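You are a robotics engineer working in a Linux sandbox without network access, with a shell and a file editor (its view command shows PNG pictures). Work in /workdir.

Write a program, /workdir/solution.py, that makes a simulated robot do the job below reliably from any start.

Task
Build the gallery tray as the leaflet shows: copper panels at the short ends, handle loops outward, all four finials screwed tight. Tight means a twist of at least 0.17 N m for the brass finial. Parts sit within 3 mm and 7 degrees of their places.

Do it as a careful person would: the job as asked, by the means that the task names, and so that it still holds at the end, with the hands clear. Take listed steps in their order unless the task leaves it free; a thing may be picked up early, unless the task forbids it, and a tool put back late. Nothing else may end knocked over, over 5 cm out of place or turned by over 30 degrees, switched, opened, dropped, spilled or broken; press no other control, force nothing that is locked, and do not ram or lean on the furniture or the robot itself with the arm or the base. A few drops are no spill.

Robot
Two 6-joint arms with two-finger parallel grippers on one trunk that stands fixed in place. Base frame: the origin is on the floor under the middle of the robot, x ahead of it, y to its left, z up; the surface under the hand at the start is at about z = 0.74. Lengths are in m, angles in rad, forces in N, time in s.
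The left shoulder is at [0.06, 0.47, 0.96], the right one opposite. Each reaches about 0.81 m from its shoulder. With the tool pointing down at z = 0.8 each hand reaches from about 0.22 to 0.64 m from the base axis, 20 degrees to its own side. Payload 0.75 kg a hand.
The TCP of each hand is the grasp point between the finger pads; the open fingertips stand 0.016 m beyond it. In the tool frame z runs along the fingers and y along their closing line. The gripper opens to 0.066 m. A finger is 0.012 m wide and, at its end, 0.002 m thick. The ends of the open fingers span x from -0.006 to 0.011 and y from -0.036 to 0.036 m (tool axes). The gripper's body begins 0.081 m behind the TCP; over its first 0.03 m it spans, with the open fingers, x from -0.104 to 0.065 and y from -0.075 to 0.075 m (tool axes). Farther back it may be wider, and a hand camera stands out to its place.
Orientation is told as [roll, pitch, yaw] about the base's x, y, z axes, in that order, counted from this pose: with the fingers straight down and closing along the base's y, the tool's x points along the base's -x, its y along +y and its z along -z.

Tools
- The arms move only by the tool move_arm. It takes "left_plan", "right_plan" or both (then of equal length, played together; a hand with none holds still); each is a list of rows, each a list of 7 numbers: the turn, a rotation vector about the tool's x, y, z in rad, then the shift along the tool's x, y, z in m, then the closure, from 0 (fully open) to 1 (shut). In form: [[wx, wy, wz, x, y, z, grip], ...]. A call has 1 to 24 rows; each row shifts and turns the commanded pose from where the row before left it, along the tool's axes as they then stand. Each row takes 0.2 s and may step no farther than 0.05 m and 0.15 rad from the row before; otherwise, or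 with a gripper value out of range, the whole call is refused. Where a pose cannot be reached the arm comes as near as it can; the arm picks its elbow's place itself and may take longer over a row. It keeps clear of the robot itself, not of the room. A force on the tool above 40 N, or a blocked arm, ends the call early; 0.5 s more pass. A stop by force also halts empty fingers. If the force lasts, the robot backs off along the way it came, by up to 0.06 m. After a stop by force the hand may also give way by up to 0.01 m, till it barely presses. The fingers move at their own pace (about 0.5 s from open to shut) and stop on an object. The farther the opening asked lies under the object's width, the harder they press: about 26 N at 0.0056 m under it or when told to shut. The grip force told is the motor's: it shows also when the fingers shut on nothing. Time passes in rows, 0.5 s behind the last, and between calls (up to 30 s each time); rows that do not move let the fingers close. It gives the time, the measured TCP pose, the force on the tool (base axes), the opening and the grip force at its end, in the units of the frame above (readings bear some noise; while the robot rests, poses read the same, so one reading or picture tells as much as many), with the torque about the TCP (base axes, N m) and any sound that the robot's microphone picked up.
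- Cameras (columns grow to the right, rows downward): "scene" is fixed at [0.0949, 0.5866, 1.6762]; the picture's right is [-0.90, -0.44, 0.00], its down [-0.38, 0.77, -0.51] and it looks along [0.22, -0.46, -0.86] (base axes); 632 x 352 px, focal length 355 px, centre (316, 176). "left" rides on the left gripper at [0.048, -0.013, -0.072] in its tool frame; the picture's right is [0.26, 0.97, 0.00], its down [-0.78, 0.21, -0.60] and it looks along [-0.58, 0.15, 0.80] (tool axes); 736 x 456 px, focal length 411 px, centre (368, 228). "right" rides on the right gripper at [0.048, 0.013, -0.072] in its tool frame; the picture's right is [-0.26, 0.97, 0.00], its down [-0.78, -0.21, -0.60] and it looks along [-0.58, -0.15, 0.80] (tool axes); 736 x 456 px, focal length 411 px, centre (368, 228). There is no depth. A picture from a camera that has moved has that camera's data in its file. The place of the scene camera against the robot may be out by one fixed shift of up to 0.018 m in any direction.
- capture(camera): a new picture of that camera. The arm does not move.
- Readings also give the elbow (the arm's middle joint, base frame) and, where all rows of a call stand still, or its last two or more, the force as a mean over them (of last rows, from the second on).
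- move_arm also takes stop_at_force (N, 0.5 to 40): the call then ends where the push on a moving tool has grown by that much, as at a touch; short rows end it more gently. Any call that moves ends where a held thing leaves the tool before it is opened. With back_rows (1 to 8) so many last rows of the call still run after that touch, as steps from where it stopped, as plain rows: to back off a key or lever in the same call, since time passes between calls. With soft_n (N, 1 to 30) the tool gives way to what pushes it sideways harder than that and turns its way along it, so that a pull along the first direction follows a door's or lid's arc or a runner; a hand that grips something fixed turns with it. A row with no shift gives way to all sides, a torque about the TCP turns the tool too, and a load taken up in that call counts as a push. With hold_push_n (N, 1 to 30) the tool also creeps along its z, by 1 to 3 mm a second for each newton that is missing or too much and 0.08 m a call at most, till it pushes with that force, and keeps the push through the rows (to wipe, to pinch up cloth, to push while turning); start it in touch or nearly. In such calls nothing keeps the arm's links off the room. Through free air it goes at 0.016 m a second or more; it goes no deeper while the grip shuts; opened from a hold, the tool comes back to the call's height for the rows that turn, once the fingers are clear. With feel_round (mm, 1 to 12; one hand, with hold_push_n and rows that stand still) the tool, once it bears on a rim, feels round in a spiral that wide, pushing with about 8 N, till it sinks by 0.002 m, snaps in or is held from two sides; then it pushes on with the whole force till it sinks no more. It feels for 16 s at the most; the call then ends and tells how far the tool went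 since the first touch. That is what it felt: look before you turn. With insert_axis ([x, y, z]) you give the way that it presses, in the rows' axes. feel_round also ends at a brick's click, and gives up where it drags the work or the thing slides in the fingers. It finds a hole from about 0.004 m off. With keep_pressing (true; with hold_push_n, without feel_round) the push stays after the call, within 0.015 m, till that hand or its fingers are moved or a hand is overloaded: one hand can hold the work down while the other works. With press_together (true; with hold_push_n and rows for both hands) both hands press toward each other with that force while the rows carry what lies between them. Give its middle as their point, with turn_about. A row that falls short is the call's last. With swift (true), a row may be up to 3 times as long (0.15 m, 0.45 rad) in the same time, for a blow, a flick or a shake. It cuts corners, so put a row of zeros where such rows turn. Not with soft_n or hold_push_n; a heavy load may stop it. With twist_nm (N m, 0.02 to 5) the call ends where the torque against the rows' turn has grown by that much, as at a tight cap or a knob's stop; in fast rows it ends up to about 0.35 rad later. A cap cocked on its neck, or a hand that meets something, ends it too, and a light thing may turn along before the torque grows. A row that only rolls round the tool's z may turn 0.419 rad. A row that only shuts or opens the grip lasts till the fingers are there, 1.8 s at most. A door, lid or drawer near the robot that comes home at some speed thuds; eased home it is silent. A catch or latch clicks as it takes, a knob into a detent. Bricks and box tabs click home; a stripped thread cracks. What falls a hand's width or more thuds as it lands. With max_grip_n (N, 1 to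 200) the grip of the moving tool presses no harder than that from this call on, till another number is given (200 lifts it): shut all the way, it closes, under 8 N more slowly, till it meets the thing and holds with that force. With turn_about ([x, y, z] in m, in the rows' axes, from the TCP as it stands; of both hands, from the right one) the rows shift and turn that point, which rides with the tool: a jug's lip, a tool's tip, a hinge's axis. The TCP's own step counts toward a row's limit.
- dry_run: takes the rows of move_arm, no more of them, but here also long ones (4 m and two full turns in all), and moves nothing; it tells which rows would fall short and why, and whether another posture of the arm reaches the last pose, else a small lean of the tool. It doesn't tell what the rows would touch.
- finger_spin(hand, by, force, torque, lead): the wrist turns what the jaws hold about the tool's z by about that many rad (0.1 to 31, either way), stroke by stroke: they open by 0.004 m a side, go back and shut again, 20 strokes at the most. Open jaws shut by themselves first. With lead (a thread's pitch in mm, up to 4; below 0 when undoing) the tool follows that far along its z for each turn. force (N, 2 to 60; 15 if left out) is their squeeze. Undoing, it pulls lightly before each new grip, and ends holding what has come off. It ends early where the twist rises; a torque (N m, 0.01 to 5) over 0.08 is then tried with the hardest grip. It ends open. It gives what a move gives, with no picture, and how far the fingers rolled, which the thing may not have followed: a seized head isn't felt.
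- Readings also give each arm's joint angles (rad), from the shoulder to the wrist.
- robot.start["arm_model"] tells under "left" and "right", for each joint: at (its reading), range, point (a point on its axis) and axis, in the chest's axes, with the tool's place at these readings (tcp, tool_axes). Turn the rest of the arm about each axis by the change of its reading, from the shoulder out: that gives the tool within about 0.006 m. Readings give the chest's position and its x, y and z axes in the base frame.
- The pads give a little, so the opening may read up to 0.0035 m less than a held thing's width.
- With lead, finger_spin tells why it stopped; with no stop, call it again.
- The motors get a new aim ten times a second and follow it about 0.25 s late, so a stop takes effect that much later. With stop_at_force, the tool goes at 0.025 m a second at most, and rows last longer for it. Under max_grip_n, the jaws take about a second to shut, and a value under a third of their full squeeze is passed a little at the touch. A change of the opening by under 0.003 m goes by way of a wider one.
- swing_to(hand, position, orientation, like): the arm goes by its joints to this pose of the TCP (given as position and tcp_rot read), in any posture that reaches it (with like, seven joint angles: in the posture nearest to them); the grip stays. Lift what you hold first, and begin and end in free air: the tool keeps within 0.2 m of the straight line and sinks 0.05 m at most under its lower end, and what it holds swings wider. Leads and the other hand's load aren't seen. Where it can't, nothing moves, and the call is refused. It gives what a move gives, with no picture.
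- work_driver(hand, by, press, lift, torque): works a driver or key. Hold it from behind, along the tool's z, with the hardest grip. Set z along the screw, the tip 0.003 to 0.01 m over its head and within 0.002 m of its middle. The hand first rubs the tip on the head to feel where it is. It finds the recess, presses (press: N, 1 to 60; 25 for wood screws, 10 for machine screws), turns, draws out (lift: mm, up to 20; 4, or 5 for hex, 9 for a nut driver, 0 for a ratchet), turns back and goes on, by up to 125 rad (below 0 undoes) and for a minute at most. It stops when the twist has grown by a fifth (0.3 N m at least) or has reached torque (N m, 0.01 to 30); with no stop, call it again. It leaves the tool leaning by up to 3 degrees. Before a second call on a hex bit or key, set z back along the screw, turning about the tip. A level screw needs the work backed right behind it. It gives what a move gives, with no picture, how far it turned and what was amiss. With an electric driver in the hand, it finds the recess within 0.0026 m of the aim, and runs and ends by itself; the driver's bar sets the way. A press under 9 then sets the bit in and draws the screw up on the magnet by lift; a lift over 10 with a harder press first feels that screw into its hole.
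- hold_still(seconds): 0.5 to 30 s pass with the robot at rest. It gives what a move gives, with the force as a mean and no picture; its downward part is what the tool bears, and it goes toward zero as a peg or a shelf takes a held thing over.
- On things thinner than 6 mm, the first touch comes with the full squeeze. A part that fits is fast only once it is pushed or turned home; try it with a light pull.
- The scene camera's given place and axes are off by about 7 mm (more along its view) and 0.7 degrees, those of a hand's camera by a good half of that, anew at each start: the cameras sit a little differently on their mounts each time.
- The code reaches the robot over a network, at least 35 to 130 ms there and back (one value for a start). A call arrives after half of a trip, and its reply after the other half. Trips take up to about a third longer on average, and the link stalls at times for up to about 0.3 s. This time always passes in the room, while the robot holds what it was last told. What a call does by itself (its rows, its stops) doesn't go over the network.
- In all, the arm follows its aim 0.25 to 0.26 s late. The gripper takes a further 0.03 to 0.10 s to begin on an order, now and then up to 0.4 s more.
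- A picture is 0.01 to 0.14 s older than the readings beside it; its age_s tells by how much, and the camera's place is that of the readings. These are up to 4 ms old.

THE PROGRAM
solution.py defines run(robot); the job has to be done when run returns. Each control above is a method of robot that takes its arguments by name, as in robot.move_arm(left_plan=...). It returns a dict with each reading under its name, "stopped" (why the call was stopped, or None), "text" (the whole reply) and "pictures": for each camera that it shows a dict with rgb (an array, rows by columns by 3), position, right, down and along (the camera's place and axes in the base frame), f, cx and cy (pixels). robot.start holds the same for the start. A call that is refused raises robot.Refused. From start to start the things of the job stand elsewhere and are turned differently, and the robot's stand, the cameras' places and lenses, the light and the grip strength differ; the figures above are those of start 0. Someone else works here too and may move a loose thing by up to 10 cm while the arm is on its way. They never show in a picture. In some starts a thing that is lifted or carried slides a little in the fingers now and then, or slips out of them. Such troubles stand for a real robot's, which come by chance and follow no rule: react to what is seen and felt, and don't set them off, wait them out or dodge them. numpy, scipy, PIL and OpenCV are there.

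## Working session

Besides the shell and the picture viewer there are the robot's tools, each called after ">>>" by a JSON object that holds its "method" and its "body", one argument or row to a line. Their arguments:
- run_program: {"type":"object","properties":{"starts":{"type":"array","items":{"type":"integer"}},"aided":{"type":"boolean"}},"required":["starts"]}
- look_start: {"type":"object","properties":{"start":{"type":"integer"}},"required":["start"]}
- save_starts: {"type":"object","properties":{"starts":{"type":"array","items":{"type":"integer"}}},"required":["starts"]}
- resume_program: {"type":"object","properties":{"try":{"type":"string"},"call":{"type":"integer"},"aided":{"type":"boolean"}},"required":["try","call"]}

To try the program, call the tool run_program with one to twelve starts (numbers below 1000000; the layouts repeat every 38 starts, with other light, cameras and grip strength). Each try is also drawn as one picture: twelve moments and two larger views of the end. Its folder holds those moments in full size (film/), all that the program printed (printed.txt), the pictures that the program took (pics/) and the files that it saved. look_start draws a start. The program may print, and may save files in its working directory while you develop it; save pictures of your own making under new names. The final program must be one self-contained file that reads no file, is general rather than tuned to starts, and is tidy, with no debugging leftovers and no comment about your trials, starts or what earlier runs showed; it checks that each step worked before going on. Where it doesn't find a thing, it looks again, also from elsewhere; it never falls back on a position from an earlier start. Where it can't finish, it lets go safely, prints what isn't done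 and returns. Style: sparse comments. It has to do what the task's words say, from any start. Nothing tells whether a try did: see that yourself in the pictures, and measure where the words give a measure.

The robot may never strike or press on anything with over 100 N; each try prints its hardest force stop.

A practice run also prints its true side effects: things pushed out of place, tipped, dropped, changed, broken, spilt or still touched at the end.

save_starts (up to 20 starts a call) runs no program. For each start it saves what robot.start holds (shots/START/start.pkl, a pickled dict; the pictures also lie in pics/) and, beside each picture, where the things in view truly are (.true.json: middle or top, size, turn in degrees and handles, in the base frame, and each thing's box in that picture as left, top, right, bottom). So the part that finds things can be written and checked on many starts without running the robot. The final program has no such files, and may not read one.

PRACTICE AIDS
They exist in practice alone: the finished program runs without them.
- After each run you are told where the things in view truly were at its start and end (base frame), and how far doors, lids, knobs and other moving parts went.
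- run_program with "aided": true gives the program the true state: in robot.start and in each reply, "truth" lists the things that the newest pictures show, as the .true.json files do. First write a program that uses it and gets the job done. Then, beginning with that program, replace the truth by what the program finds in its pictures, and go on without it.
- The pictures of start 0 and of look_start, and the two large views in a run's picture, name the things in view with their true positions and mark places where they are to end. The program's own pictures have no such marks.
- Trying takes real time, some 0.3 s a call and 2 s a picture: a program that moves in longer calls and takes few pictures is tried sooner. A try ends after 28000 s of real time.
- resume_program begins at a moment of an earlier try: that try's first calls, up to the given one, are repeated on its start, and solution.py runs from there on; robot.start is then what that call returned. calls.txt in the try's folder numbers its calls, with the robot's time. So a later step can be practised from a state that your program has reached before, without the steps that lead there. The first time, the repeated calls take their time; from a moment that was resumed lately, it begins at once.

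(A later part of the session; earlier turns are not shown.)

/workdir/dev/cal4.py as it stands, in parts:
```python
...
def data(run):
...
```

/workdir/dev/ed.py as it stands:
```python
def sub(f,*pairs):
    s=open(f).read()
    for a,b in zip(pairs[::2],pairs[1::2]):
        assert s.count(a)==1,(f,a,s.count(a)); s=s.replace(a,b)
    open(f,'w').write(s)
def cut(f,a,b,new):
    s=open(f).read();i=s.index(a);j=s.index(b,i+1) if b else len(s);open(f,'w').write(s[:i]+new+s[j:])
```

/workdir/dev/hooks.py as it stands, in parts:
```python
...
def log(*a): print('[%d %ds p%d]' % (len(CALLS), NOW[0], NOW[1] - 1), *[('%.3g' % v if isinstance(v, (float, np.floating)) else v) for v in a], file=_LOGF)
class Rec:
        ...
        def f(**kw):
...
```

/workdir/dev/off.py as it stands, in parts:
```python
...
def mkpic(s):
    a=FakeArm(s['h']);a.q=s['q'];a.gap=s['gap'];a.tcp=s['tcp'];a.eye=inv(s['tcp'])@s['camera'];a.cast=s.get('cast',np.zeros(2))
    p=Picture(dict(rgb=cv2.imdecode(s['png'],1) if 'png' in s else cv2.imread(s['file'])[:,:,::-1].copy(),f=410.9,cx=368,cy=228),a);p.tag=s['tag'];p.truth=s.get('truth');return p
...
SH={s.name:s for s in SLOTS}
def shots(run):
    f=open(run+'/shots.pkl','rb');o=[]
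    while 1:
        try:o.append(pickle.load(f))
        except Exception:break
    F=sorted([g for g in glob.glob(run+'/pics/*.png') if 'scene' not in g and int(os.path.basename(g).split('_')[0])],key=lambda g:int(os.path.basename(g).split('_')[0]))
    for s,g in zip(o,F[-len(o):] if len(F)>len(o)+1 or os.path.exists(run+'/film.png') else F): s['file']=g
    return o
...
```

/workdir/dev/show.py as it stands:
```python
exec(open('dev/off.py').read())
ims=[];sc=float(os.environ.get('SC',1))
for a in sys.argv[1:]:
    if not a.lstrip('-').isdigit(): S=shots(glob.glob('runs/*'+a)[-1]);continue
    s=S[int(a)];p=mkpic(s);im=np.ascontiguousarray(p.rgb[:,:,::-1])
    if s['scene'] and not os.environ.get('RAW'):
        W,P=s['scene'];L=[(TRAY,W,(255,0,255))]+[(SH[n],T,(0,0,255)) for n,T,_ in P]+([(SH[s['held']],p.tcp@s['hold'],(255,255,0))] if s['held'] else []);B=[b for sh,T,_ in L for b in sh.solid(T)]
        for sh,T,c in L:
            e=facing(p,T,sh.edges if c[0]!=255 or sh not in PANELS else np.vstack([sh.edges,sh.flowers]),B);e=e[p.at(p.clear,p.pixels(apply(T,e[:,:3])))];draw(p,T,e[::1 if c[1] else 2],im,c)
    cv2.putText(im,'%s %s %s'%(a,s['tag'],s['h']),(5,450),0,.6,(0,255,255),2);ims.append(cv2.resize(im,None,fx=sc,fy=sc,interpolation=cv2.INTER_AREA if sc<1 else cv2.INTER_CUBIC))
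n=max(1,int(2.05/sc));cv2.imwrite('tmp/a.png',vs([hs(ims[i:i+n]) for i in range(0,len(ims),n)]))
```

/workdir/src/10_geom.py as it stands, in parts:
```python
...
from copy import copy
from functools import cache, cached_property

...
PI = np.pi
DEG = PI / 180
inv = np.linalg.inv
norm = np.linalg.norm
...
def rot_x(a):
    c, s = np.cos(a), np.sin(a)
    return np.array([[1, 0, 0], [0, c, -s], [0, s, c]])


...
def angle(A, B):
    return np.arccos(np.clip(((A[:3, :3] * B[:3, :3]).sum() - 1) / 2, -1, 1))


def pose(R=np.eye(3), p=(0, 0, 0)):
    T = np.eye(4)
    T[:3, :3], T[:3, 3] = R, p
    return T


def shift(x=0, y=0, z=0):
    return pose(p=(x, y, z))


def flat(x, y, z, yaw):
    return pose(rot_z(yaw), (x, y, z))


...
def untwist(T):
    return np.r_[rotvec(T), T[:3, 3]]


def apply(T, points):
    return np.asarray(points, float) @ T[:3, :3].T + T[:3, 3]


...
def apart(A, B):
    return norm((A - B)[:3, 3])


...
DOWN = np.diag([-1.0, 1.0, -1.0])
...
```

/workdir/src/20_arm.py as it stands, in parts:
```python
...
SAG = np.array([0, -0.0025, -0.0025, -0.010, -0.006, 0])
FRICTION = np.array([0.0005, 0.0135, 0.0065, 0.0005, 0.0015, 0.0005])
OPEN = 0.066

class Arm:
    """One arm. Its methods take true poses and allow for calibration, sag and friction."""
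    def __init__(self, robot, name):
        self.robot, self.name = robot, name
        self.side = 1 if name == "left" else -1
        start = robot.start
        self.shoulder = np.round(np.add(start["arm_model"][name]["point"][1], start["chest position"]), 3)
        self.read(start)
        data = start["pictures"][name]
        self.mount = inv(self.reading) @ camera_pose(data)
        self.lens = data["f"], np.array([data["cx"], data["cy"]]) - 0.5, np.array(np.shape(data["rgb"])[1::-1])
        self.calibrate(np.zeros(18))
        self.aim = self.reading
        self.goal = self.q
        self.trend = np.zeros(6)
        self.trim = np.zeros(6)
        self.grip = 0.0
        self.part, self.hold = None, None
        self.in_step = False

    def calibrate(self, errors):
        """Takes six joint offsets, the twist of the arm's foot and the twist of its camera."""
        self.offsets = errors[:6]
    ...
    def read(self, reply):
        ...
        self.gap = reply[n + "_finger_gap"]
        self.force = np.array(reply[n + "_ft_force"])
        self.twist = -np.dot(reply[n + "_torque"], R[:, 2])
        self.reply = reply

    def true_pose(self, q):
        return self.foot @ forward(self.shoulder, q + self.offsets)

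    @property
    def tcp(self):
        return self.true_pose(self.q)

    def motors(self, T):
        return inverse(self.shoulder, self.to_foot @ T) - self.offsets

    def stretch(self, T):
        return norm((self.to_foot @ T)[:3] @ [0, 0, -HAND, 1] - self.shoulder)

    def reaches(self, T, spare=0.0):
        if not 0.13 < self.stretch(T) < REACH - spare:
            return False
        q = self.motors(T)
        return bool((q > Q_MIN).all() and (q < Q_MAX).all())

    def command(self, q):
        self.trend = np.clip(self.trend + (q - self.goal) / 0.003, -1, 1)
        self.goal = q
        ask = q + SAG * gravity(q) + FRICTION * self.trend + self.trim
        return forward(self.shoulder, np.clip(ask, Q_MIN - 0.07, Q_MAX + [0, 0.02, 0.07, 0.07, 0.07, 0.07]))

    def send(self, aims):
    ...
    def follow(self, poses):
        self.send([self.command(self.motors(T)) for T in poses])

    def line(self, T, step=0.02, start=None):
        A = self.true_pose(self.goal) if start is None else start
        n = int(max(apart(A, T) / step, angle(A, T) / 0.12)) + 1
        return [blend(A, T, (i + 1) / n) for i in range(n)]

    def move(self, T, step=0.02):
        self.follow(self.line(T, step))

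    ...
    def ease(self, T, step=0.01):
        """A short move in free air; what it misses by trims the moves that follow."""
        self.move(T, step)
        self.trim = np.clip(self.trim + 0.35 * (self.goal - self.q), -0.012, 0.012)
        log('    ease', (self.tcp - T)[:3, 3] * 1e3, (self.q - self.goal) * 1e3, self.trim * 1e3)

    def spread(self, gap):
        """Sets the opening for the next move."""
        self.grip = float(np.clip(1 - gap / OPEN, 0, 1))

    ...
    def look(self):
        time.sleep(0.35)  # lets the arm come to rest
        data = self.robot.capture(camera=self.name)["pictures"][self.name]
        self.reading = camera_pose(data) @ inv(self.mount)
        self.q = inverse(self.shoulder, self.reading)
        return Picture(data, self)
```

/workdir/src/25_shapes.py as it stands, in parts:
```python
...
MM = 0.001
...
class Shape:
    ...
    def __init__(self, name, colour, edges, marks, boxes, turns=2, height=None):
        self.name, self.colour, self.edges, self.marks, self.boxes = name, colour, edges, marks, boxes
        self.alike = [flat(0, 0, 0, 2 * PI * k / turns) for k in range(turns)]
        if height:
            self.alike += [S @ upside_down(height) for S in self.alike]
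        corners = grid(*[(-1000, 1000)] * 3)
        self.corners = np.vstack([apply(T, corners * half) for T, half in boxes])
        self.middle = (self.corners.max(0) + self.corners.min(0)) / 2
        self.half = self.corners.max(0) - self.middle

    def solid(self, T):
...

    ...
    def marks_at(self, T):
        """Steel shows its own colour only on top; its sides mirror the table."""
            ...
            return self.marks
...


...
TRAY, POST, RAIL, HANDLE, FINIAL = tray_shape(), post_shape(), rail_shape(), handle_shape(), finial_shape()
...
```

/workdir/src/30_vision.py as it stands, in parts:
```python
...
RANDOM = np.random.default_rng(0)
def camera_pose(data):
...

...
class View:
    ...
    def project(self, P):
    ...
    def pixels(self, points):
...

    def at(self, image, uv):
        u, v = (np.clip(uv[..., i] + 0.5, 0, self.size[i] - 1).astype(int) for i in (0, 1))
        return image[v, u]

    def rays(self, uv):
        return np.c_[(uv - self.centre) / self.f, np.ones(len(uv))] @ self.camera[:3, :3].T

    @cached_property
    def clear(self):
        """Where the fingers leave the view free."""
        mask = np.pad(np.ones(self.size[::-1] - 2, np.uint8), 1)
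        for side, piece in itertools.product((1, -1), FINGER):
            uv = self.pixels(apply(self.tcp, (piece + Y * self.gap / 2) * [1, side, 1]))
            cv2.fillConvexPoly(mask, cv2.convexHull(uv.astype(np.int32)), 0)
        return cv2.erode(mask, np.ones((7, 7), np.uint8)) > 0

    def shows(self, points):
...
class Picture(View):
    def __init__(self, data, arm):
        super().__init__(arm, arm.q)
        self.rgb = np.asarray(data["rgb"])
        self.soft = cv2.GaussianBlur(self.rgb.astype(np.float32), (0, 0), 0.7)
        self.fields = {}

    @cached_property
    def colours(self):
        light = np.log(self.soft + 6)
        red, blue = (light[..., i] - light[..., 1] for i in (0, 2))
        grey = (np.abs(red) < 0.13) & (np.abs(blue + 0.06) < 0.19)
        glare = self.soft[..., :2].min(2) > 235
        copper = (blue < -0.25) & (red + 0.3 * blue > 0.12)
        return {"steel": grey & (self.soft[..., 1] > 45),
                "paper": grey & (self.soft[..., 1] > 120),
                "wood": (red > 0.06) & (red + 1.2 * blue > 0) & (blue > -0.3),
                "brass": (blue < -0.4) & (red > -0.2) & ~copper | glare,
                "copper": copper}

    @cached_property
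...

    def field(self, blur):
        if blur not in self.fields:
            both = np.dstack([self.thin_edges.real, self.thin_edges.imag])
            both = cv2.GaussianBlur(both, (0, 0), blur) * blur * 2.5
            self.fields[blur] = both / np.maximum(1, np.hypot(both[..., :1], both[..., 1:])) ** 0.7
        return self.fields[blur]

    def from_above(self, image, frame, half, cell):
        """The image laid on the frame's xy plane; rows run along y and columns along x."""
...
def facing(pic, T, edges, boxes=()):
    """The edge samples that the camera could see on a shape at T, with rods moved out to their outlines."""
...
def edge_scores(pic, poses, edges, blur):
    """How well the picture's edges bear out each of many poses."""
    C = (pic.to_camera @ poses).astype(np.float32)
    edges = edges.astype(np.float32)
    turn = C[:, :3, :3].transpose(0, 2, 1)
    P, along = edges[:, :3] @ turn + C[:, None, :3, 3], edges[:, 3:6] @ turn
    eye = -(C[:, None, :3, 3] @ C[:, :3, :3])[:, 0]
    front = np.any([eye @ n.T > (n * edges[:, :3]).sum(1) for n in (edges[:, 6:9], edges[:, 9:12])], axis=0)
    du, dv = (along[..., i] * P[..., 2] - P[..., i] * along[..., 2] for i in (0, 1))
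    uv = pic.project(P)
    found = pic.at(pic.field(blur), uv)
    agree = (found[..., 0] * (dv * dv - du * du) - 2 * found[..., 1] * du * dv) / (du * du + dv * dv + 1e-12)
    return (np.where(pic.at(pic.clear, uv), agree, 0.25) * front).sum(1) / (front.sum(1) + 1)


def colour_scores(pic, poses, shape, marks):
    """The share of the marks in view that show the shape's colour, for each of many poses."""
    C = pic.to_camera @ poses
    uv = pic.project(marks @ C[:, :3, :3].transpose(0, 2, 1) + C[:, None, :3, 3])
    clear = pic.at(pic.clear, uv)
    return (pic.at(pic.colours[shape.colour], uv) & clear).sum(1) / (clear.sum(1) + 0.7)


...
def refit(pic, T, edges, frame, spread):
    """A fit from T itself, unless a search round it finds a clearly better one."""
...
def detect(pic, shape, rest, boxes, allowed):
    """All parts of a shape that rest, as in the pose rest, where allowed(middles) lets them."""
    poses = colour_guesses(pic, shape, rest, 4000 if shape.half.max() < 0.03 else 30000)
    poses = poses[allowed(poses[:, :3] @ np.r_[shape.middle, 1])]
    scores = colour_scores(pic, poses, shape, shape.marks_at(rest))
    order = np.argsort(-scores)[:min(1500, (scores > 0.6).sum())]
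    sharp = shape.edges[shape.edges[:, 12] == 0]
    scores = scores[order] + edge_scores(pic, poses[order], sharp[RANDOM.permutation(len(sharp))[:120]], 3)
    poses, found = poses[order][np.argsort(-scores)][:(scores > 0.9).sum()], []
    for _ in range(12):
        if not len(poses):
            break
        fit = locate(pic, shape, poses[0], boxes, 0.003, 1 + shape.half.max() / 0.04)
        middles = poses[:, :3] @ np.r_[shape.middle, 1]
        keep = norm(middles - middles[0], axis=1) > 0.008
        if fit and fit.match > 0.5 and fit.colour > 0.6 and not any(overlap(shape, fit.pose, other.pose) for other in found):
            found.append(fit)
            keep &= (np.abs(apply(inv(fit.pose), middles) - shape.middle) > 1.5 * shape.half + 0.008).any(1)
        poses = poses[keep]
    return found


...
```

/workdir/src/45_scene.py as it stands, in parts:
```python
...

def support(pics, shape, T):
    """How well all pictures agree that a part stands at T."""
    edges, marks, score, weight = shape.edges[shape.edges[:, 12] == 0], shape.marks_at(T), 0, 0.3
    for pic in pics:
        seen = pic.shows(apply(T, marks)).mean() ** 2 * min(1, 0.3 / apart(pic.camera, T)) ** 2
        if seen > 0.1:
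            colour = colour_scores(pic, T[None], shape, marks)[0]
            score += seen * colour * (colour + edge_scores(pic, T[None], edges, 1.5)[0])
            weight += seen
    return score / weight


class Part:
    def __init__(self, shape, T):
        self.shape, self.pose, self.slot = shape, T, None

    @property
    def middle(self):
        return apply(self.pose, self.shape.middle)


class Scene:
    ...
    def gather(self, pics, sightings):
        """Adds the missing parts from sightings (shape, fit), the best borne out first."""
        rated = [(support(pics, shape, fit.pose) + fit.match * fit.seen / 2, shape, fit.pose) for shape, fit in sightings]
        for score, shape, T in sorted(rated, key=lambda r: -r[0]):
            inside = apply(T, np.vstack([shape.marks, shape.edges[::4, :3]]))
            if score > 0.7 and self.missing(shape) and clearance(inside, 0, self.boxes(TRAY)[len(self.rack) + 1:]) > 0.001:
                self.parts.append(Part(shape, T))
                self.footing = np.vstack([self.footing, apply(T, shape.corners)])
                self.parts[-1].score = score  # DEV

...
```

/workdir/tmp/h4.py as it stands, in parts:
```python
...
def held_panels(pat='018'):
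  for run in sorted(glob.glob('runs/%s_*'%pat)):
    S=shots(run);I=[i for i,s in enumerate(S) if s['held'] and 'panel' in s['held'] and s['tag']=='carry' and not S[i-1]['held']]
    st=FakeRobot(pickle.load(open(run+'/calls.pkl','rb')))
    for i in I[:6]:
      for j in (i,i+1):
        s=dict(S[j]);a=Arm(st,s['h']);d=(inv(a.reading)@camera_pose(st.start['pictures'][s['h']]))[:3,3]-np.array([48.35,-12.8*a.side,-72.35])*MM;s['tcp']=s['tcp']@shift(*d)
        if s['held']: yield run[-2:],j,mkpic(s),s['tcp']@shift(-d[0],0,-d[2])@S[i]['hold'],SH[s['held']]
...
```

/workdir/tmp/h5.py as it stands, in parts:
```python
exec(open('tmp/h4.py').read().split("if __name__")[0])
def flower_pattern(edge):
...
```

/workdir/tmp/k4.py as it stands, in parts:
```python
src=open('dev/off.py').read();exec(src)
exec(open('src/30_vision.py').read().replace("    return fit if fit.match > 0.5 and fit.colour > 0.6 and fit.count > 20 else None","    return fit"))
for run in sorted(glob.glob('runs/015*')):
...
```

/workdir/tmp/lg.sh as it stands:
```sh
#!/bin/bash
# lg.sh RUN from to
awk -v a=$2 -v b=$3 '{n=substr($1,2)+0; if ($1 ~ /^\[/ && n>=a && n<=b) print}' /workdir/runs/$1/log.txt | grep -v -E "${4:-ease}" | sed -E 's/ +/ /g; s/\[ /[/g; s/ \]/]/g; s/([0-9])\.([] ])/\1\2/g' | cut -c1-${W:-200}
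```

```bash
cd /workdir; export OMP_NUM_THREADS=1; cp -r src tmp/src_018; cat > tmp/ed1.py <<'E'
exec(open('dev/ed.py').read())
sub('src/10_geom.py','from functools import cache, cached_property','from functools import cache, cached_property, lru_cache')
sub('src/20_arm.py',
'FRICTION = np.array([0.0005, 0.0135, 0.0065, 0.0005, 0.0015, 0.0005])\n',
'FRICTION = np.array([0.0022, 0.0145, 0.0075, 0.0024, 0.003, 0.0024])\nREVERSAL = np.array([0.0015, 0.003, 0.003, 0.0015, 0.0015, 0.0015])\n',
'''        self.mount = inv(self.reading) @ camera_pose(data)
''','''        self.mount = pose((inv(self.reading) @ camera_pose(data))[:3, :3], (0.04835, -0.0128 * self.side, -0.07235))
        self.camera_bias = data["position"] - (self.reading @ self.mount)[:3, 3]
''',
'(q - self.goal) / 0.003','(q - self.goal) / REVERSAL',
'''        self.trim = np.zeros(6)
        aim = self.command(self.goal if T is None else self.motors(T))
        turn = Rotation.from_matrix(aim[:3, :3] @ DOWN).as_euler("xyz")
        self.read(self.robot.swing_to(hand=self.name, position=aim[:3, 3].tolist(), orientation=turn.tolist(),
                                      like=self.reply[self.name + "_joint angles"]))
        self.aim, self.in_step = aim, True
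''','''        self.trim = self.trim / 2 * self.in_step
        aim = self.command(self.goal if T is None else self.motors(T))
        turn = Rotation.from_matrix(aim[:3, :3] @ DOWN).as_euler("xyz")
        try:
            self.read(self.robot.swing_to(hand=self.name, position=aim[:3, 3].tolist(), orientation=turn.tolist(),
                                          like=self.reply[self.name + "_joint angles"]))
            self.aim, self.in_step = aim, True
        except self.robot.Refused:
            self.send([aim])
''',
'''        self.move(T, step)
        self.trim = np.clip(self.trim + 0.35 * (self.goal - self.q), -0.012, 0.012)
''','''        poses, self.goal = self.line(T, step), self.q
        self.follow(poses)
        self.trim = np.clip(self.trim + 0.35 * (self.goal - self.q), -0.012, 0.012)
''',
'''    def spread(self, gap):''','''    def drag(self, step):
        """A slow move against friction; what the joints lag by is added to their aim."""
        trim, poses = self.trim, self.line(shift(*step) @ self.true_pose(self.goal), 0.003)
        for T in poses:
            self.follow([T])
            log('    drag', (self.tcp - T)[:3, 3] * 1e3, self.trim * 1e3, self.force)
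            if norm(self.force) > 30:
                break
            self.trim = np.clip(self.trim + 0.6 * (self.goal - self.q), -0.08, 0.08)
        self.trim, self.goal = trim, self.q
        self.follow([self.tcp])

    def spread(self, gap):''',
'self.reading = camera_pose(data) @ inv(self.mount)','self.reading = shift(*-self.camera_bias) @ camera_pose(data) @ inv(self.mount)')
sub('src/30_vision.py',
'''        self.soft = cv2.GaussianBlur(self.rgb.astype(np.float32), (0, 0), 0.7)
        self.fields = {}

    @cached_property
    def colours''','''
    @property
    @lru_cache(2)
    def soft(self):
        return cv2.GaussianBlur(self.rgb.astype(np.float32), (0, 0), 0.7)

    @property
    @lru_cache(4)
    def colours''',
'''    @cached_property
    def thin_edges''','''    @property
    @lru_cache(1)
    def thin_edges''',
'''    def field(self, blur):
        if blur not in self.fields:
            both = np.dstack([self.thin_edges.real, self.thin_edges.imag])
            both = cv2.GaussianBlur(both, (0, 0), blur) * blur * 2.5
            self.fields[blur] = both / np.maximum(1, np.hypot(both[..., :1], both[..., 1:])) ** 0.7
        return self.fields[blur]
''','''    @lru_cache(4)
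    def field(self, blur):
        both = cv2.GaussianBlur(np.dstack([self.thin_edges.real, self.thin_edges.imag]), (0, 0), blur) * blur * 2.5
        return both / np.maximum(1, np.hypot(both[..., :1], both[..., 1:])) ** 0.7
''',
'''    C = pic.to_camera @ poses
    uv = pic.project(marks @ C''','''    C = (pic.to_camera @ poses).astype(np.float32)
    uv = pic.project(marks.astype(np.float32) @ C''')
cut('src/45_scene.py','def support(','class Part','''def support(pics, things):
    """How well all pictures agree that these things, each a shape and a pose, are there."""
    scores, weights = np.zeros(len(things)), np.full(len(things), 0.3)
    for pic, (i, (shape, T)) in itertools.product(pics, enumerate(things)):
        marks = shape.marks_at(T)
        seen = pic.shows(apply(T, marks)).mean() ** 2 * min(1, 0.3 / apart(pic.camera, T)) ** 2
        if seen > 0.1:
            colour = colour_scores(pic, T[None], shape, marks)[0]
            scores[i] += seen * colour * (colour + edge_scores(pic, T[None], shape.sharp_edges, 1.5)[0])
            weights[i] += seen
    return scores / weights


''')
sub('src/45_scene.py','''        rated = [(support(pics, shape, fit.pose) + fit.match * fit.seen / 2, shape, fit.pose) for shape, fit in sightings]
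        for score, shape, T in sorted(rated, key=lambda r: -r[0]):
''','''        things = [(shape, fit.pose) for shape, fit in sightings]
        scores = support(pics, things) + [fit.match * fit.seen / 2 for _, fit in sightings]
        for score, (shape, T) in sorted(zip(scores, things), key=lambda rated: -rated[0]):
''')
sub('src/25_shapes.py','''        self.alike = [flat''','''        self.sharp_edges = edges[edges[:, 12] == 0]
        self.alike = [flat''')
sub('src/30_vision.py','''    sharp = shape.edges[shape.edges[:, 12] == 0]
    scores = scores[order] + edge_scores(pic, poses[order], sharp[RANDOM.permutation(len(sharp))[:120]], 3)''',
'''    scores = scores[order] + edge_scores(pic, poses[order], RANDOM.permutation(shape.sharp_edges)[:120], 3)''')
E
python3 tmp/ed1.py; grep -h " tray " runs/018*/log.txt | awk '{print FILENAME,$0}' >/dev/null; for r in runs/018*; do grep -h "    tray " $r/log.txt | awk -v r=$r '$6<0.56 {printf "%s:%s %s/%s  ", substr(r,15), $3,$5,$6}'; echo; done | cut -c1-700
```

```text
1:p112] 0/0  1:p113] 0/0  1:p114] 0/0  1:p125] 0/0  1:p126] 0/0  1:p151] 11/0.0418  
13:p210] 120/0.432  13:p212] 137/0.5  13:p241] 4/0.364  13:p242] 5/0.417  13:p243] 2/0.143  13:p244] 1/0.0714  13:p245] 2/0.143  13:p246] 2/0.143  13:p247] 1/0.0667  13:p255] 106/0.422  13:p266] 95/0.473  13:p267] 97/0.483  13:p268] 97/0.483  13:p269] 103/0.518  13:p270] 100/0.503  13:p271] 100/0.505  13:p272] 101/0.508  13:p273] 3/0.3  13:p277] 11/0.344  13:p281] 112/0.481  13:p283] 81/0.509  13:p285] 6/0.429  13:p286] 5/0.385  13:p287] 6/0.5  13:p288] 6/0.5  13:p289] 5/0.5  13:p290] 5/0.455  13:p291] 67/0.532  
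15:p78] 3/0.5  15:p79] 3/0.5  15:p81] 2/0.286  15:p82] 0/0  15:p83] 0/0  15:p88] 3/0.5  15:p89] 3/0.5  15:p90] 2/0.4  15:p104] 217/0.547  15:p112] 0/0  15:p113] 0/0  15:p114] 0/0  15:p115] 0/0  15:p116] 0/0  15:p117] 0/0  15:p121] 222/0.559  15:p168] 4/0.235  15:p169] 8/0.5  15:p170] 7/0.368  15:p171] 8/0.5  15:p172] 7/0.438  15:p173] 7/0.438  15:p210] 2/0.182  
19:p71] 4/0.5  19:p75] 122/0.381  19:p77] 126/0.436  19:p78] 118/0.414  19:p79] 111/0.391  19:p80] 110/0.374  19:p81] 123/0.421  19:p82] 140/0.47  19:p83] 0/0  19:p84] 0/0  19:p85] 0/0  19:p86] 0/0  19:p90] 115/0.361  19:p92] 132/0.44  19:p103] 0/0  19:p104] 0/0  19:p105] 0/0  19:p106] 0/0  19:p107] 0/0  19:p108] 0/0  19:p119] 0/0  19:p120] 0/0  19:p121] 0/0  19:p122] 0/0  19:p143] 0/0  19:p144] 0/0  19:p156] 0/0  19:p157] 0/0  19:p169] 0/0  19:p170] 0/0  19:p171] 0/0  19:p172] 0/0  19:p173] 0/0  19:p174] 0/0  
20:p103] 0/0  20:p104] 0/0  20:p105] 0/0  20:p106] 24/0.48  20:p116] 0/0  20:p117] 0/0  20:p128] 0/0  20:p129] 0/0  20:p130] 22/0.489  20:p193] 3/0.5  20:p195] 3/0.5  20:p196] 5/0.556  20:p209] 42/0.268  20:p210] 47/0.292  20:p211] 43/0.264  20:p212] 45/0.285  20:p213] 49/0.308  20:p214] 3/0.25  

6:p83] 68/0.486  6:p139] 45/0.433  6:p140] 29/0.397  6:p140] 39/0.534  6:p140] 23/0.333  6:p141] 17/0.405  6:p141] 13/0.317  6:p141] 11/0.183  6:p142] 9/0.0274  6:p142] 11/0.0317  6:p142] 7/0.0222  6:p186] 1/0.167  6:p190] 4/0.267  
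8:p72] 1/0.25  8:p76] 109/0.424  8:p78] 109/0.529  8:p184] 2/0.4  8:p185] 76/0.517  8:p192] 2/0.4  
```

```bash
cd /workdir; export OMP_NUM_THREADS=1; SC=0.68 python3 dev/show.py 018_start19 79 018_start13 267 018_start20 210 018_start6 139 141 142; W=120 tmp/lg.sh 018_start6 546 572 "ease"
```

```text
[546 901s p136] tray 330 0.943 [-0 0 1.5 -0 0.1 0] [1 0.9 0.9 0.1 0.1 0.2]
[546 901s p136] part 104 0.788 0.881 [0 -0 -5.8 -0 -0.6 0]
[546 901s p136] MOVE handle 7.15 right [264.7 -244.6 751] [385 30 750] 10 -16 RELAY 
[548 908s p137] part 114 0.726 0.969 [0 -0 -0.2 0.7 -0.2 -1.3]
[552 912s p138] part 86 0.789 0.904 [-0 -0 -0.8 1.8 -0.3 -0.4]
[554 915s p138] at grasp [1.3 -2 2.9 0.2 -0.3 -0.1]
[555 916s p138] gap 23.2 [1.3 -2 2.9 0.2 -0.3 0.2]
[558 921s p139] load 46 0.63 [1.5 -22.9 -19.1 -0.2 0.3 1.6] [9 6.6 3.2 0.4 0.3 0.8]
[558 921s p139] tray 45 0.433 [0 0.4 2 -0.1 -0 0.7] [1 1 1.4 0.1 0.2 0.3]
[560 923s p140] tray 77 0.819 [-0.1 0.1 1.1 -0 0.1 0.3] [1 1 1.3 0.2 0.1 0.3]
[560 923s p140] tray 29 0.397 [-0 0 62.3 8 -5.4 0.1] [1 1 19 1.3 2.3 0.5]
[560 923s p140] tray 39 0.534 [0.1 -0 3.2 -1.5 -0.2 -0] [1 1 18 1 2.1 0.5]
[560 923s p140] tray 23 0.333 [0 -0.1 17.4 -9.4 -9.3 -0.2] [1 1 14.7 0.8 1.7 0.5]
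[562 925s p141] tray 102 0.694 [0 0 1.8 0.2 -0.1 0.2] [1 1 1.5 0.1 0.1 0.3]
[562 925s p141] tray 17 0.405 [0.1 0 2.1 -0 -14.8 0.2] [1 1 12.8 5 1.2 0.5]
[562 925s p141] tray 13 0.317 [0 -0 -13.3 0 -1.1 0] [1 1 14.9 5 1.2 0.5]
[562 925s p141] tray 11 0.183 [-0 0 -11.2 1.1 -0.8 0] [1 1 15.1 1.2 1.7 0.5]
[564 927s p142] tray 76 0.768 [-0.1 0.3 -1.4 0.1 0.2 0.3] [1 1 1.1 0.1 0.1 0.4]
[564 927s p142] tray 9 0.0274 [0 0 11.5 -0.6 0.4 -0] [1 1 10.3 0.9 0.4 0.5]
[564 927s p142] tray 11 0.0317 [0 -0 -18.2 0.3 -0.7 0] [1 1 13.3 1.2 0.3 0.5]
[564 927s p142] tray 7 0.0222 [0 -0 -12 -1.9 -0.4 -0] [1 1 10.4 1 0.3 0.5]
[566 930s p143] tray 165 0.833 [0.1 -0 -1.5 0 -0.2 0] [1 1 1 0.1 0.1 0.3]
[568 936s p143] seated -0.283 [3.6 -1.2] [1 0.1 -1]
[572 941s p144] tray 242 0.747 [0.3 0 1.1 0.1 0.1 -0.1] [0.9 0.9 0.9 0.1 0.1 0.2]
[572 941s p144] part 88 0.503 0.969 [-0 -0 -15.3 -4.3 -4.4 0.3]
[572 941s p144] MOVE handle 1.81 left [366.4 30.3 760.9] [380.1 129.3 789.9] 0 0 
```

View /workdir/tmp/a.png

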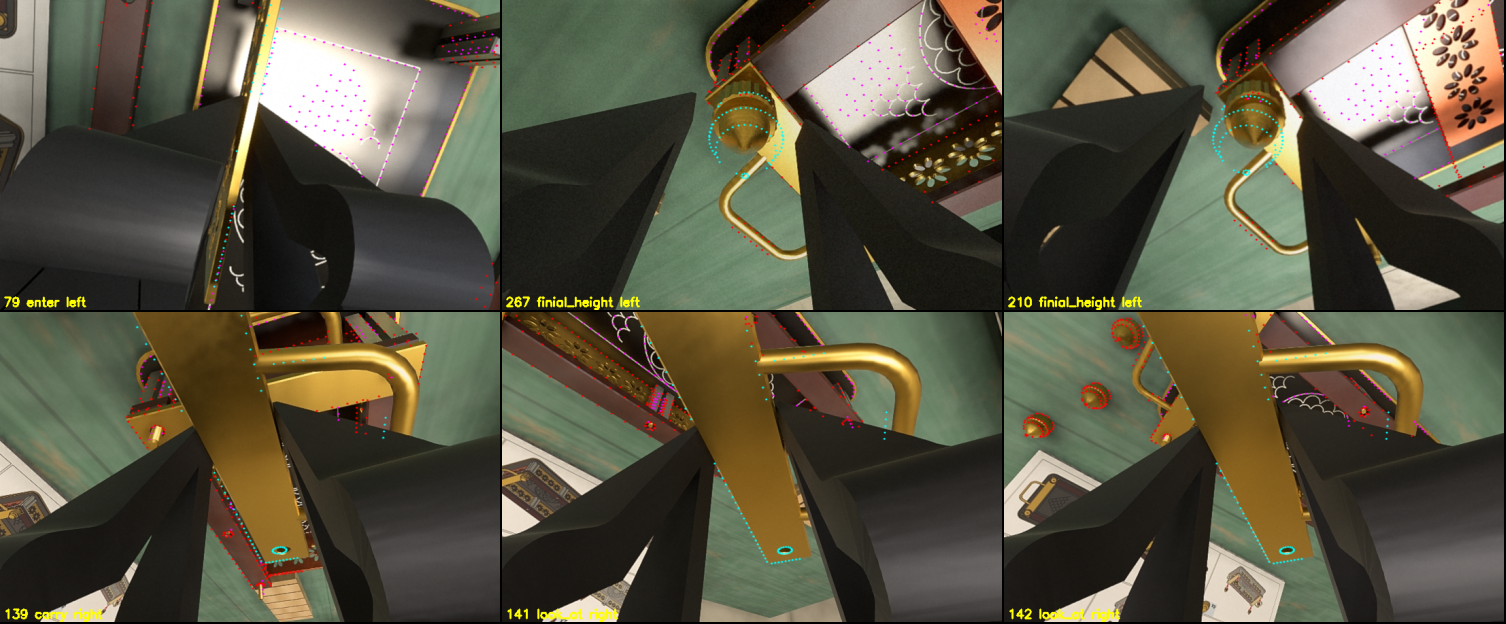

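```bash
cd /workdir; export OMP_NUM_THREADS=1; cat > tmp/ed2.py <<'E'
exec(open('dev/ed.py').read())
sub('src/30_vision.py','''                "copper": copper}
''','''                "copper": copper,
                "white": cv2.erode(self.rgb.min(2), np.ones((5, 5), np.uint8)) > 165}
''')
open('src/30_vision.py','a').write('''

def without_mean(image, weight):
    blurred, share = (cv2.GaussianBlur(v, (0, 0), 12) for v in (image * weight, weight))
    return (image - blurred / (share + 1e-3)) * weight


@cache
def flower_pattern():
    """The openings in a panel's face, in cells of 0.4 mm."""
    x, z = np.meshgrid(np.arange(-165, 166) * 0.4, np.arange(-70, 71) * 0.4)
    w = x % 25 - 12.5 + 1j * z
    w = np.abs(w) * np.exp(1j * (np.angle(w) % (PI / 4) - PI / 8))
    petals = ((np.hypot((w.real - 7.9) / 3.9, w.imag / 2.1) < 1) & (np.abs(x) < 50)).astype(np.float32)
    return without_mean(cv2.GaussianBlur(petals, (0, 0), 1), np.ones_like(petals))


def match_flowers(pic, T, turn):
    """Slides and turns a panel in its own plane till its flowers match: the score, the pose, and a point in view."""
    side = np.sign(apply(inv(T), pic.camera[:3, 3])[1])
    face, half, cell = T @ pose(rot_x(-PI / 2), (0, 0.0015 * side, 0.0195)), np.array([0.066, 0.028]), 0.0004
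    light = pic.from_above(np.log(pic.soft + 15), face, half, cell)
    clear = cv2.erode(pic.from_above(pic.clear.astype(np.float32), face, half, cell), np.ones((5, 5))) > 0.99
    if clear[35:105].sum() < 500:
        return 0, T, T[:3, 3]
    change = norm(light - np.median(light[35:105][clear[35:105]], 0), axis=2)
    seen = without_mean(change / (change + 0.25), clear.astype(np.float32))
    pivot, pattern, found = np.array([np.median(np.nonzero(clear)[1]), 70]), flower_pattern(), []
    about = face @ shift(*pivot * cell - half)
    for a in np.arange(-turn, turn + 0.001, 0.015):
        turned = cv2.warpAffine(pattern, cv2.getRotationMatrix2D(pivot, -a / DEG, 1), pattern.shape[::-1])
        _, score, _, where = cv2.minMaxLoc(cv2.matchTemplate(np.pad(seen, 28), turned, cv2.TM_CCORR))
        found.append((score * (1 - 0.5 * min(abs(a), 0.05)), flat(*np.subtract(where, 28) * cell, 0, a)))
    score, step = max(found, key=lambda f: f[0])
    return score / norm(seen) / norm(pattern * clear), about @ step @ inv(about) @ T, about[:3, 3]
''')
E
python3 tmp/ed2.py; cat > tmp/h6.py <<'E'
exec(open('tmp/h4.py').read().split("CELL=")[0].replace("Arm(st,s['h'])","Arm(st,s['h'])"))
o=[]
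for r,j,p,T,sh in held_panels():
    t=time.time();s,N,spot=match_flowers(p,T,0.3);d=untwist(inv(T)@N)*1e3
    ray=spot-p.camera[:3,3];N2=shift(*ray*(spot-apply(N@inv(T),spot))[2]/ray[2])@N
    o.append('%s %d %.2f %s %s'%(r,j,s,d[[1,3,5]],untwist(inv(T)@N2)[3:]*1e3))
for a,b in zip(o[::2],o[1::2]): print(a.ljust(55),b)
print(time.time()-t)
for run,I in (('018_start19',(75,79,80,90)),('018_start13',(210,255,267)),('018_start20',(209,210))):
    S=shots('runs/'+run)
    for i in I:
        s=S[i];p=mkpic(s);W,P=s['scene'];B=TRAY.solid(W)+[b for n,T,_ in P for b in SH[n].solid(T)]+(SH[s['held']].solid(p.tcp@s['hold']) if s['held'] else [])
        e=facing(p,W,TRAY.edges,B);e=e[~p.at(p.colours['white'],p.pixels(apply(W,e[:,:3])))];f=refit(p,W,e,W,np.array([1,1,15,2.5,2.5,.5])*MM);print(run,i,f.count,round(f.match,2),end='; ')
E
python3 tmp/h6.py
```

```text
t1 86 0.72 [ 0.  -1.6  1.6] [-0.4  0.4 -0. ]            t1 87 0.70 [ 0.  -1.6  1.2] [-0.7  0.3  0. ]
t1 91 0.55 [ 0.   1.2 -1.2] [0.9 0.1 0. ]               t1 92 0.41 [ 0.   1.6 -1.2] [1.3 0.1 0. ]
t1 96 0.68 [ 0.  -2.   1.6] [-0.8  0.3 -0. ]            t1 97 0.69 [ 0.  -2.   1.6] [-0.8  0.3 -0. ]
t1 105 0.64 [ 0.  -0.4 -4. ] [-3.4 -0.9 -0. ]           t1 106 0.66 [ 0.  -0.4 -4. ] [-3.4 -0.9 -0. ]
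t1 118 0.70 [0.  0.  1.6] [1.2 0.4 0. ]                 t1 119 0.75 [ 0.  -0.   1.6] [ 1.2  0.4 -0. ]
t1 130 0.56 [ 0.  -1.6  1.2] [-0.7  0.3  0. ]           t1 131 0.63 [ 0.  -1.6  1.2] [-0.7  0.3  0. ]
13 82 0.54 [0.  0.8 0.4] [ 0.9  0.  -0. ]               13 83 0.53 [0.  0.8 0.4] [0.9 0.  0. ]
13 87 0.55 [ 0.  -2.  -0.8] [-2.6  0.2 -0. ]            13 88 0.50 [ 0.  -1.6 -1.2] [-2.4  0.3 -0.1]
13 94 0.53 [ 0.  -0.4 -8.8] [-7.3 -1.3  0. ]            13 95 0.52 [ 0.  -0.8 -8.4] [-7.4 -1.2  0. ]
13 102 0.45 [ 0.  -1.2  0. ] [-1.2 -0.   0. ]           13 103 0.51 [ 0.  -1.2  0. ] [-1.2 -0.   0. ]
13 107 0.52 [0.  1.2 0. ] [ 1.2  0.  -0. ]              13 108 0.53 [ 0.   1.2 -0. ] [ 1.2 -0.   0. ]
13 112 0.43 [0.  0.4 0.8] [ 0.3  0.1 -0. ]              13 113 0.33 [-45.    1.3   2.3] [1.2 0.1 1.1]
15 94 0.62 [ 0.  -1.2  2. ] [0.3 0.3 0. ]               15 95 0.56 [30.  -1.8  1.3] [-0.   0.4 -1.1]
15 99 0.69 [0.  0.  2.8] [ 0.8  0.4 -0. ]               15 100 0.69 [0.  0.  2.8] [0.8 0.4 0. ]
15 104 0.57 [60.  -2.8 -3.6] [-3.4 -0.3 -1.6]           15 105 0.63 [45.  -2.5 -3.2] [-3.1 -0.3 -1.2]
15 121 0.64 [ 0.  -1.2  2.4] [-0.5  0.3  0. ]           15 122 0.66 [ 0.  -1.2  2.4] [-0.5  0.3 -0. ]
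15 126 0.61 [15.   0.1  1.6] [ 0.7  0.3 -0.4]           15 127 0.62 [0.  0.4 2. ] [0.9 0.3 0. ]
15 131 0.33 [0.  0.8 3.6] [-0.2  0.4  0. ]              15 132 0.55 [0.  1.2 3.2] [0.3 0.4 0. ]
19 75 0.31 [ 0.   0.8 -0. ] [ 0.8  0.  -0. ]            19 76 0.48 [ 0.   0.8 -0.8] [ 0.8 -0.  -0.3]
19 90 0.24 [ 0.  -1.2  1.2] [-1.3  0.1  0. ]            19 91 0.44 [ 0.  -1.2 -0.4] [-1.1 -0.1  0.4]
19 96 0.52 [ 0.   0.8 -0.8] [ 0.7 -0.1 -0. ]            19 97 0.48 [ 0.   0.8 -0.4] [ 0.8 -0.   0. ]
19 112 0.53 [ 0.  -1.6 -0.4] [-1.6 -0.  -0. ]           19 113 0.44 [ 0.  -1.6 -0.4] [-1.6 -0.  -0.1]
19 126 0.20 [-30.    1.4   0.8] [1.4 0.  0.8]           19 127 0.25 [0.  0.8 0. ] [ 0.8  0.  -0. ]
19 135 0.47 [ 0.   1.2 -0.4] [ 1.1 -0.   0. ]           19 136 0.51 [0.  0.8 0. ] [ 0.8 -0.   0.1]
20 79 0.39 [ 0.  -0.   0.4] [ 0.7  0.1 -0. ]            20 80 0.53 [ 0.  -0.4  0.4] [0.1 0.1 0.1]
20 85 0.58 [ 0.   0.  -0.4] [-0.2 -0.   0. ]            20 86 0.56 [ 0. -0. -0.] [-0.  0.  0.]
20 91 0.37 [ 0.  -0.8 -0. ] [-0.8 -0.   0. ]            20 92 0.42 [ 0.  -0.8  0. ] [-0.8  0.  -0. ]
20 96 0.52 [ 0.  -2.4  0.4] [-2.3  0.   0. ]            20 97 0.48 [ 0.  -2.4  0.4] [-2.3  0.   0. ]
20 109 0.55 [ 0.  -2.  -4.4] [-3.2 -0.5 -0. ]           20 110 0.45 [ 0. -2. -4.] [-3.1 -0.4 -0.1]
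20 121 0.59 [ 0.  -2.8  0. ] [-2.8  0.  -0. ]           20 122 0.57 [225.   -7.    0.3] [-5.5  0.6 -5.3]
t6 83 0.37 [60.  -0.4 -2.9] [-1.4 -0.1 -2.1]            t6 84 0.54 [30.   0.2 -1.4] [-0.4 -0.1 -0.9]
t6 89 0.63 [ 0.   0.8 -0.4] [ 0.6 -0.  -0. ]            t6 90 0.56 [ 0.   0.8 -0.4] [ 0.6 -0.  -0. ]
t6 94 0.54 [ 0.   1.2 -0.8] [ 1.  -0.1 -0. ]            t6 95 0.54 [ 0.   1.2 -0.4] [ 1.1 -0.  -0. ]
t6 99 0.58 [ 0.   0.  -0.4] [-0.1 -0.   0. ]            t6 100 0.54 [ 0. -0.  0.] [-0.  0.  0.]
t6 104 0.54 [ 0.  -0.4  0. ] [-0.4 -0.   0. ]           t6 105 0.61 [ 0.   0.  -0.4] [-0.2 -0.   0. ]
t6 109 0.69 [ 0.  -2.   1.2] [-1.4 -0.2 -0. ]           t6 110 0.70 [ 0.  -1.6  1.2] [-1.1 -0.2  0.1]
t8 76 0.54 [ 0.   1.2 -0.8] [ 1.3 -0.1 -0. ]            t8 77 0.69 [ 0.   1.2 -0.8] [ 1.2 -0.  -0.5]
t8 82 0.67 [ 0.  -0.4  0. ] [-0.4 -0.   0. ]            t8 83 0.69 [ 0.  -0.4 -0. ] [-0.4 -0.   0. ]
t8 87 0.68 [ 0.  -0.  -0.4] [-0.1 -0.1  0. ]            t8 88 0.65 [ 0.  -0.  -0.4] [-0.1 -0.1 -0. ]
t8 92 0.71 [ 0.  -0.4  0. ] [-0.4 -0.   0. ]            t8 93 0.64 [ 0.  -0.4 -0. ] [-0.4  0.  -0. ]
t8 97 0.49 [ 0.  -2.4 -0.8] [-2.2 -0.1  0. ]            t8 98 0.57 [ 0.  -2.4 -1.2] [-2.1 -0.2 -0.1]
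t8 102 0.61 [ 0.   1.2 -0.4] [ 1.2 -0.1 -0. ]           t8 103 0.66 [ 0.   0.8 -0.8] [ 0.7 -0.1  0. ]
0.09584212303161621
018_start19 75 104 0.61; 018_start19 79 88 0.52; 018_start19 80 94 0.52; 018_start19 90 84 0.49; 018_start13 210 118 0.43; 018_start13 255 132 0.56; 018_start13 267 85 0.6; 018_start20 209 37 0.52; 018_start20 210 40 0.53; 
```

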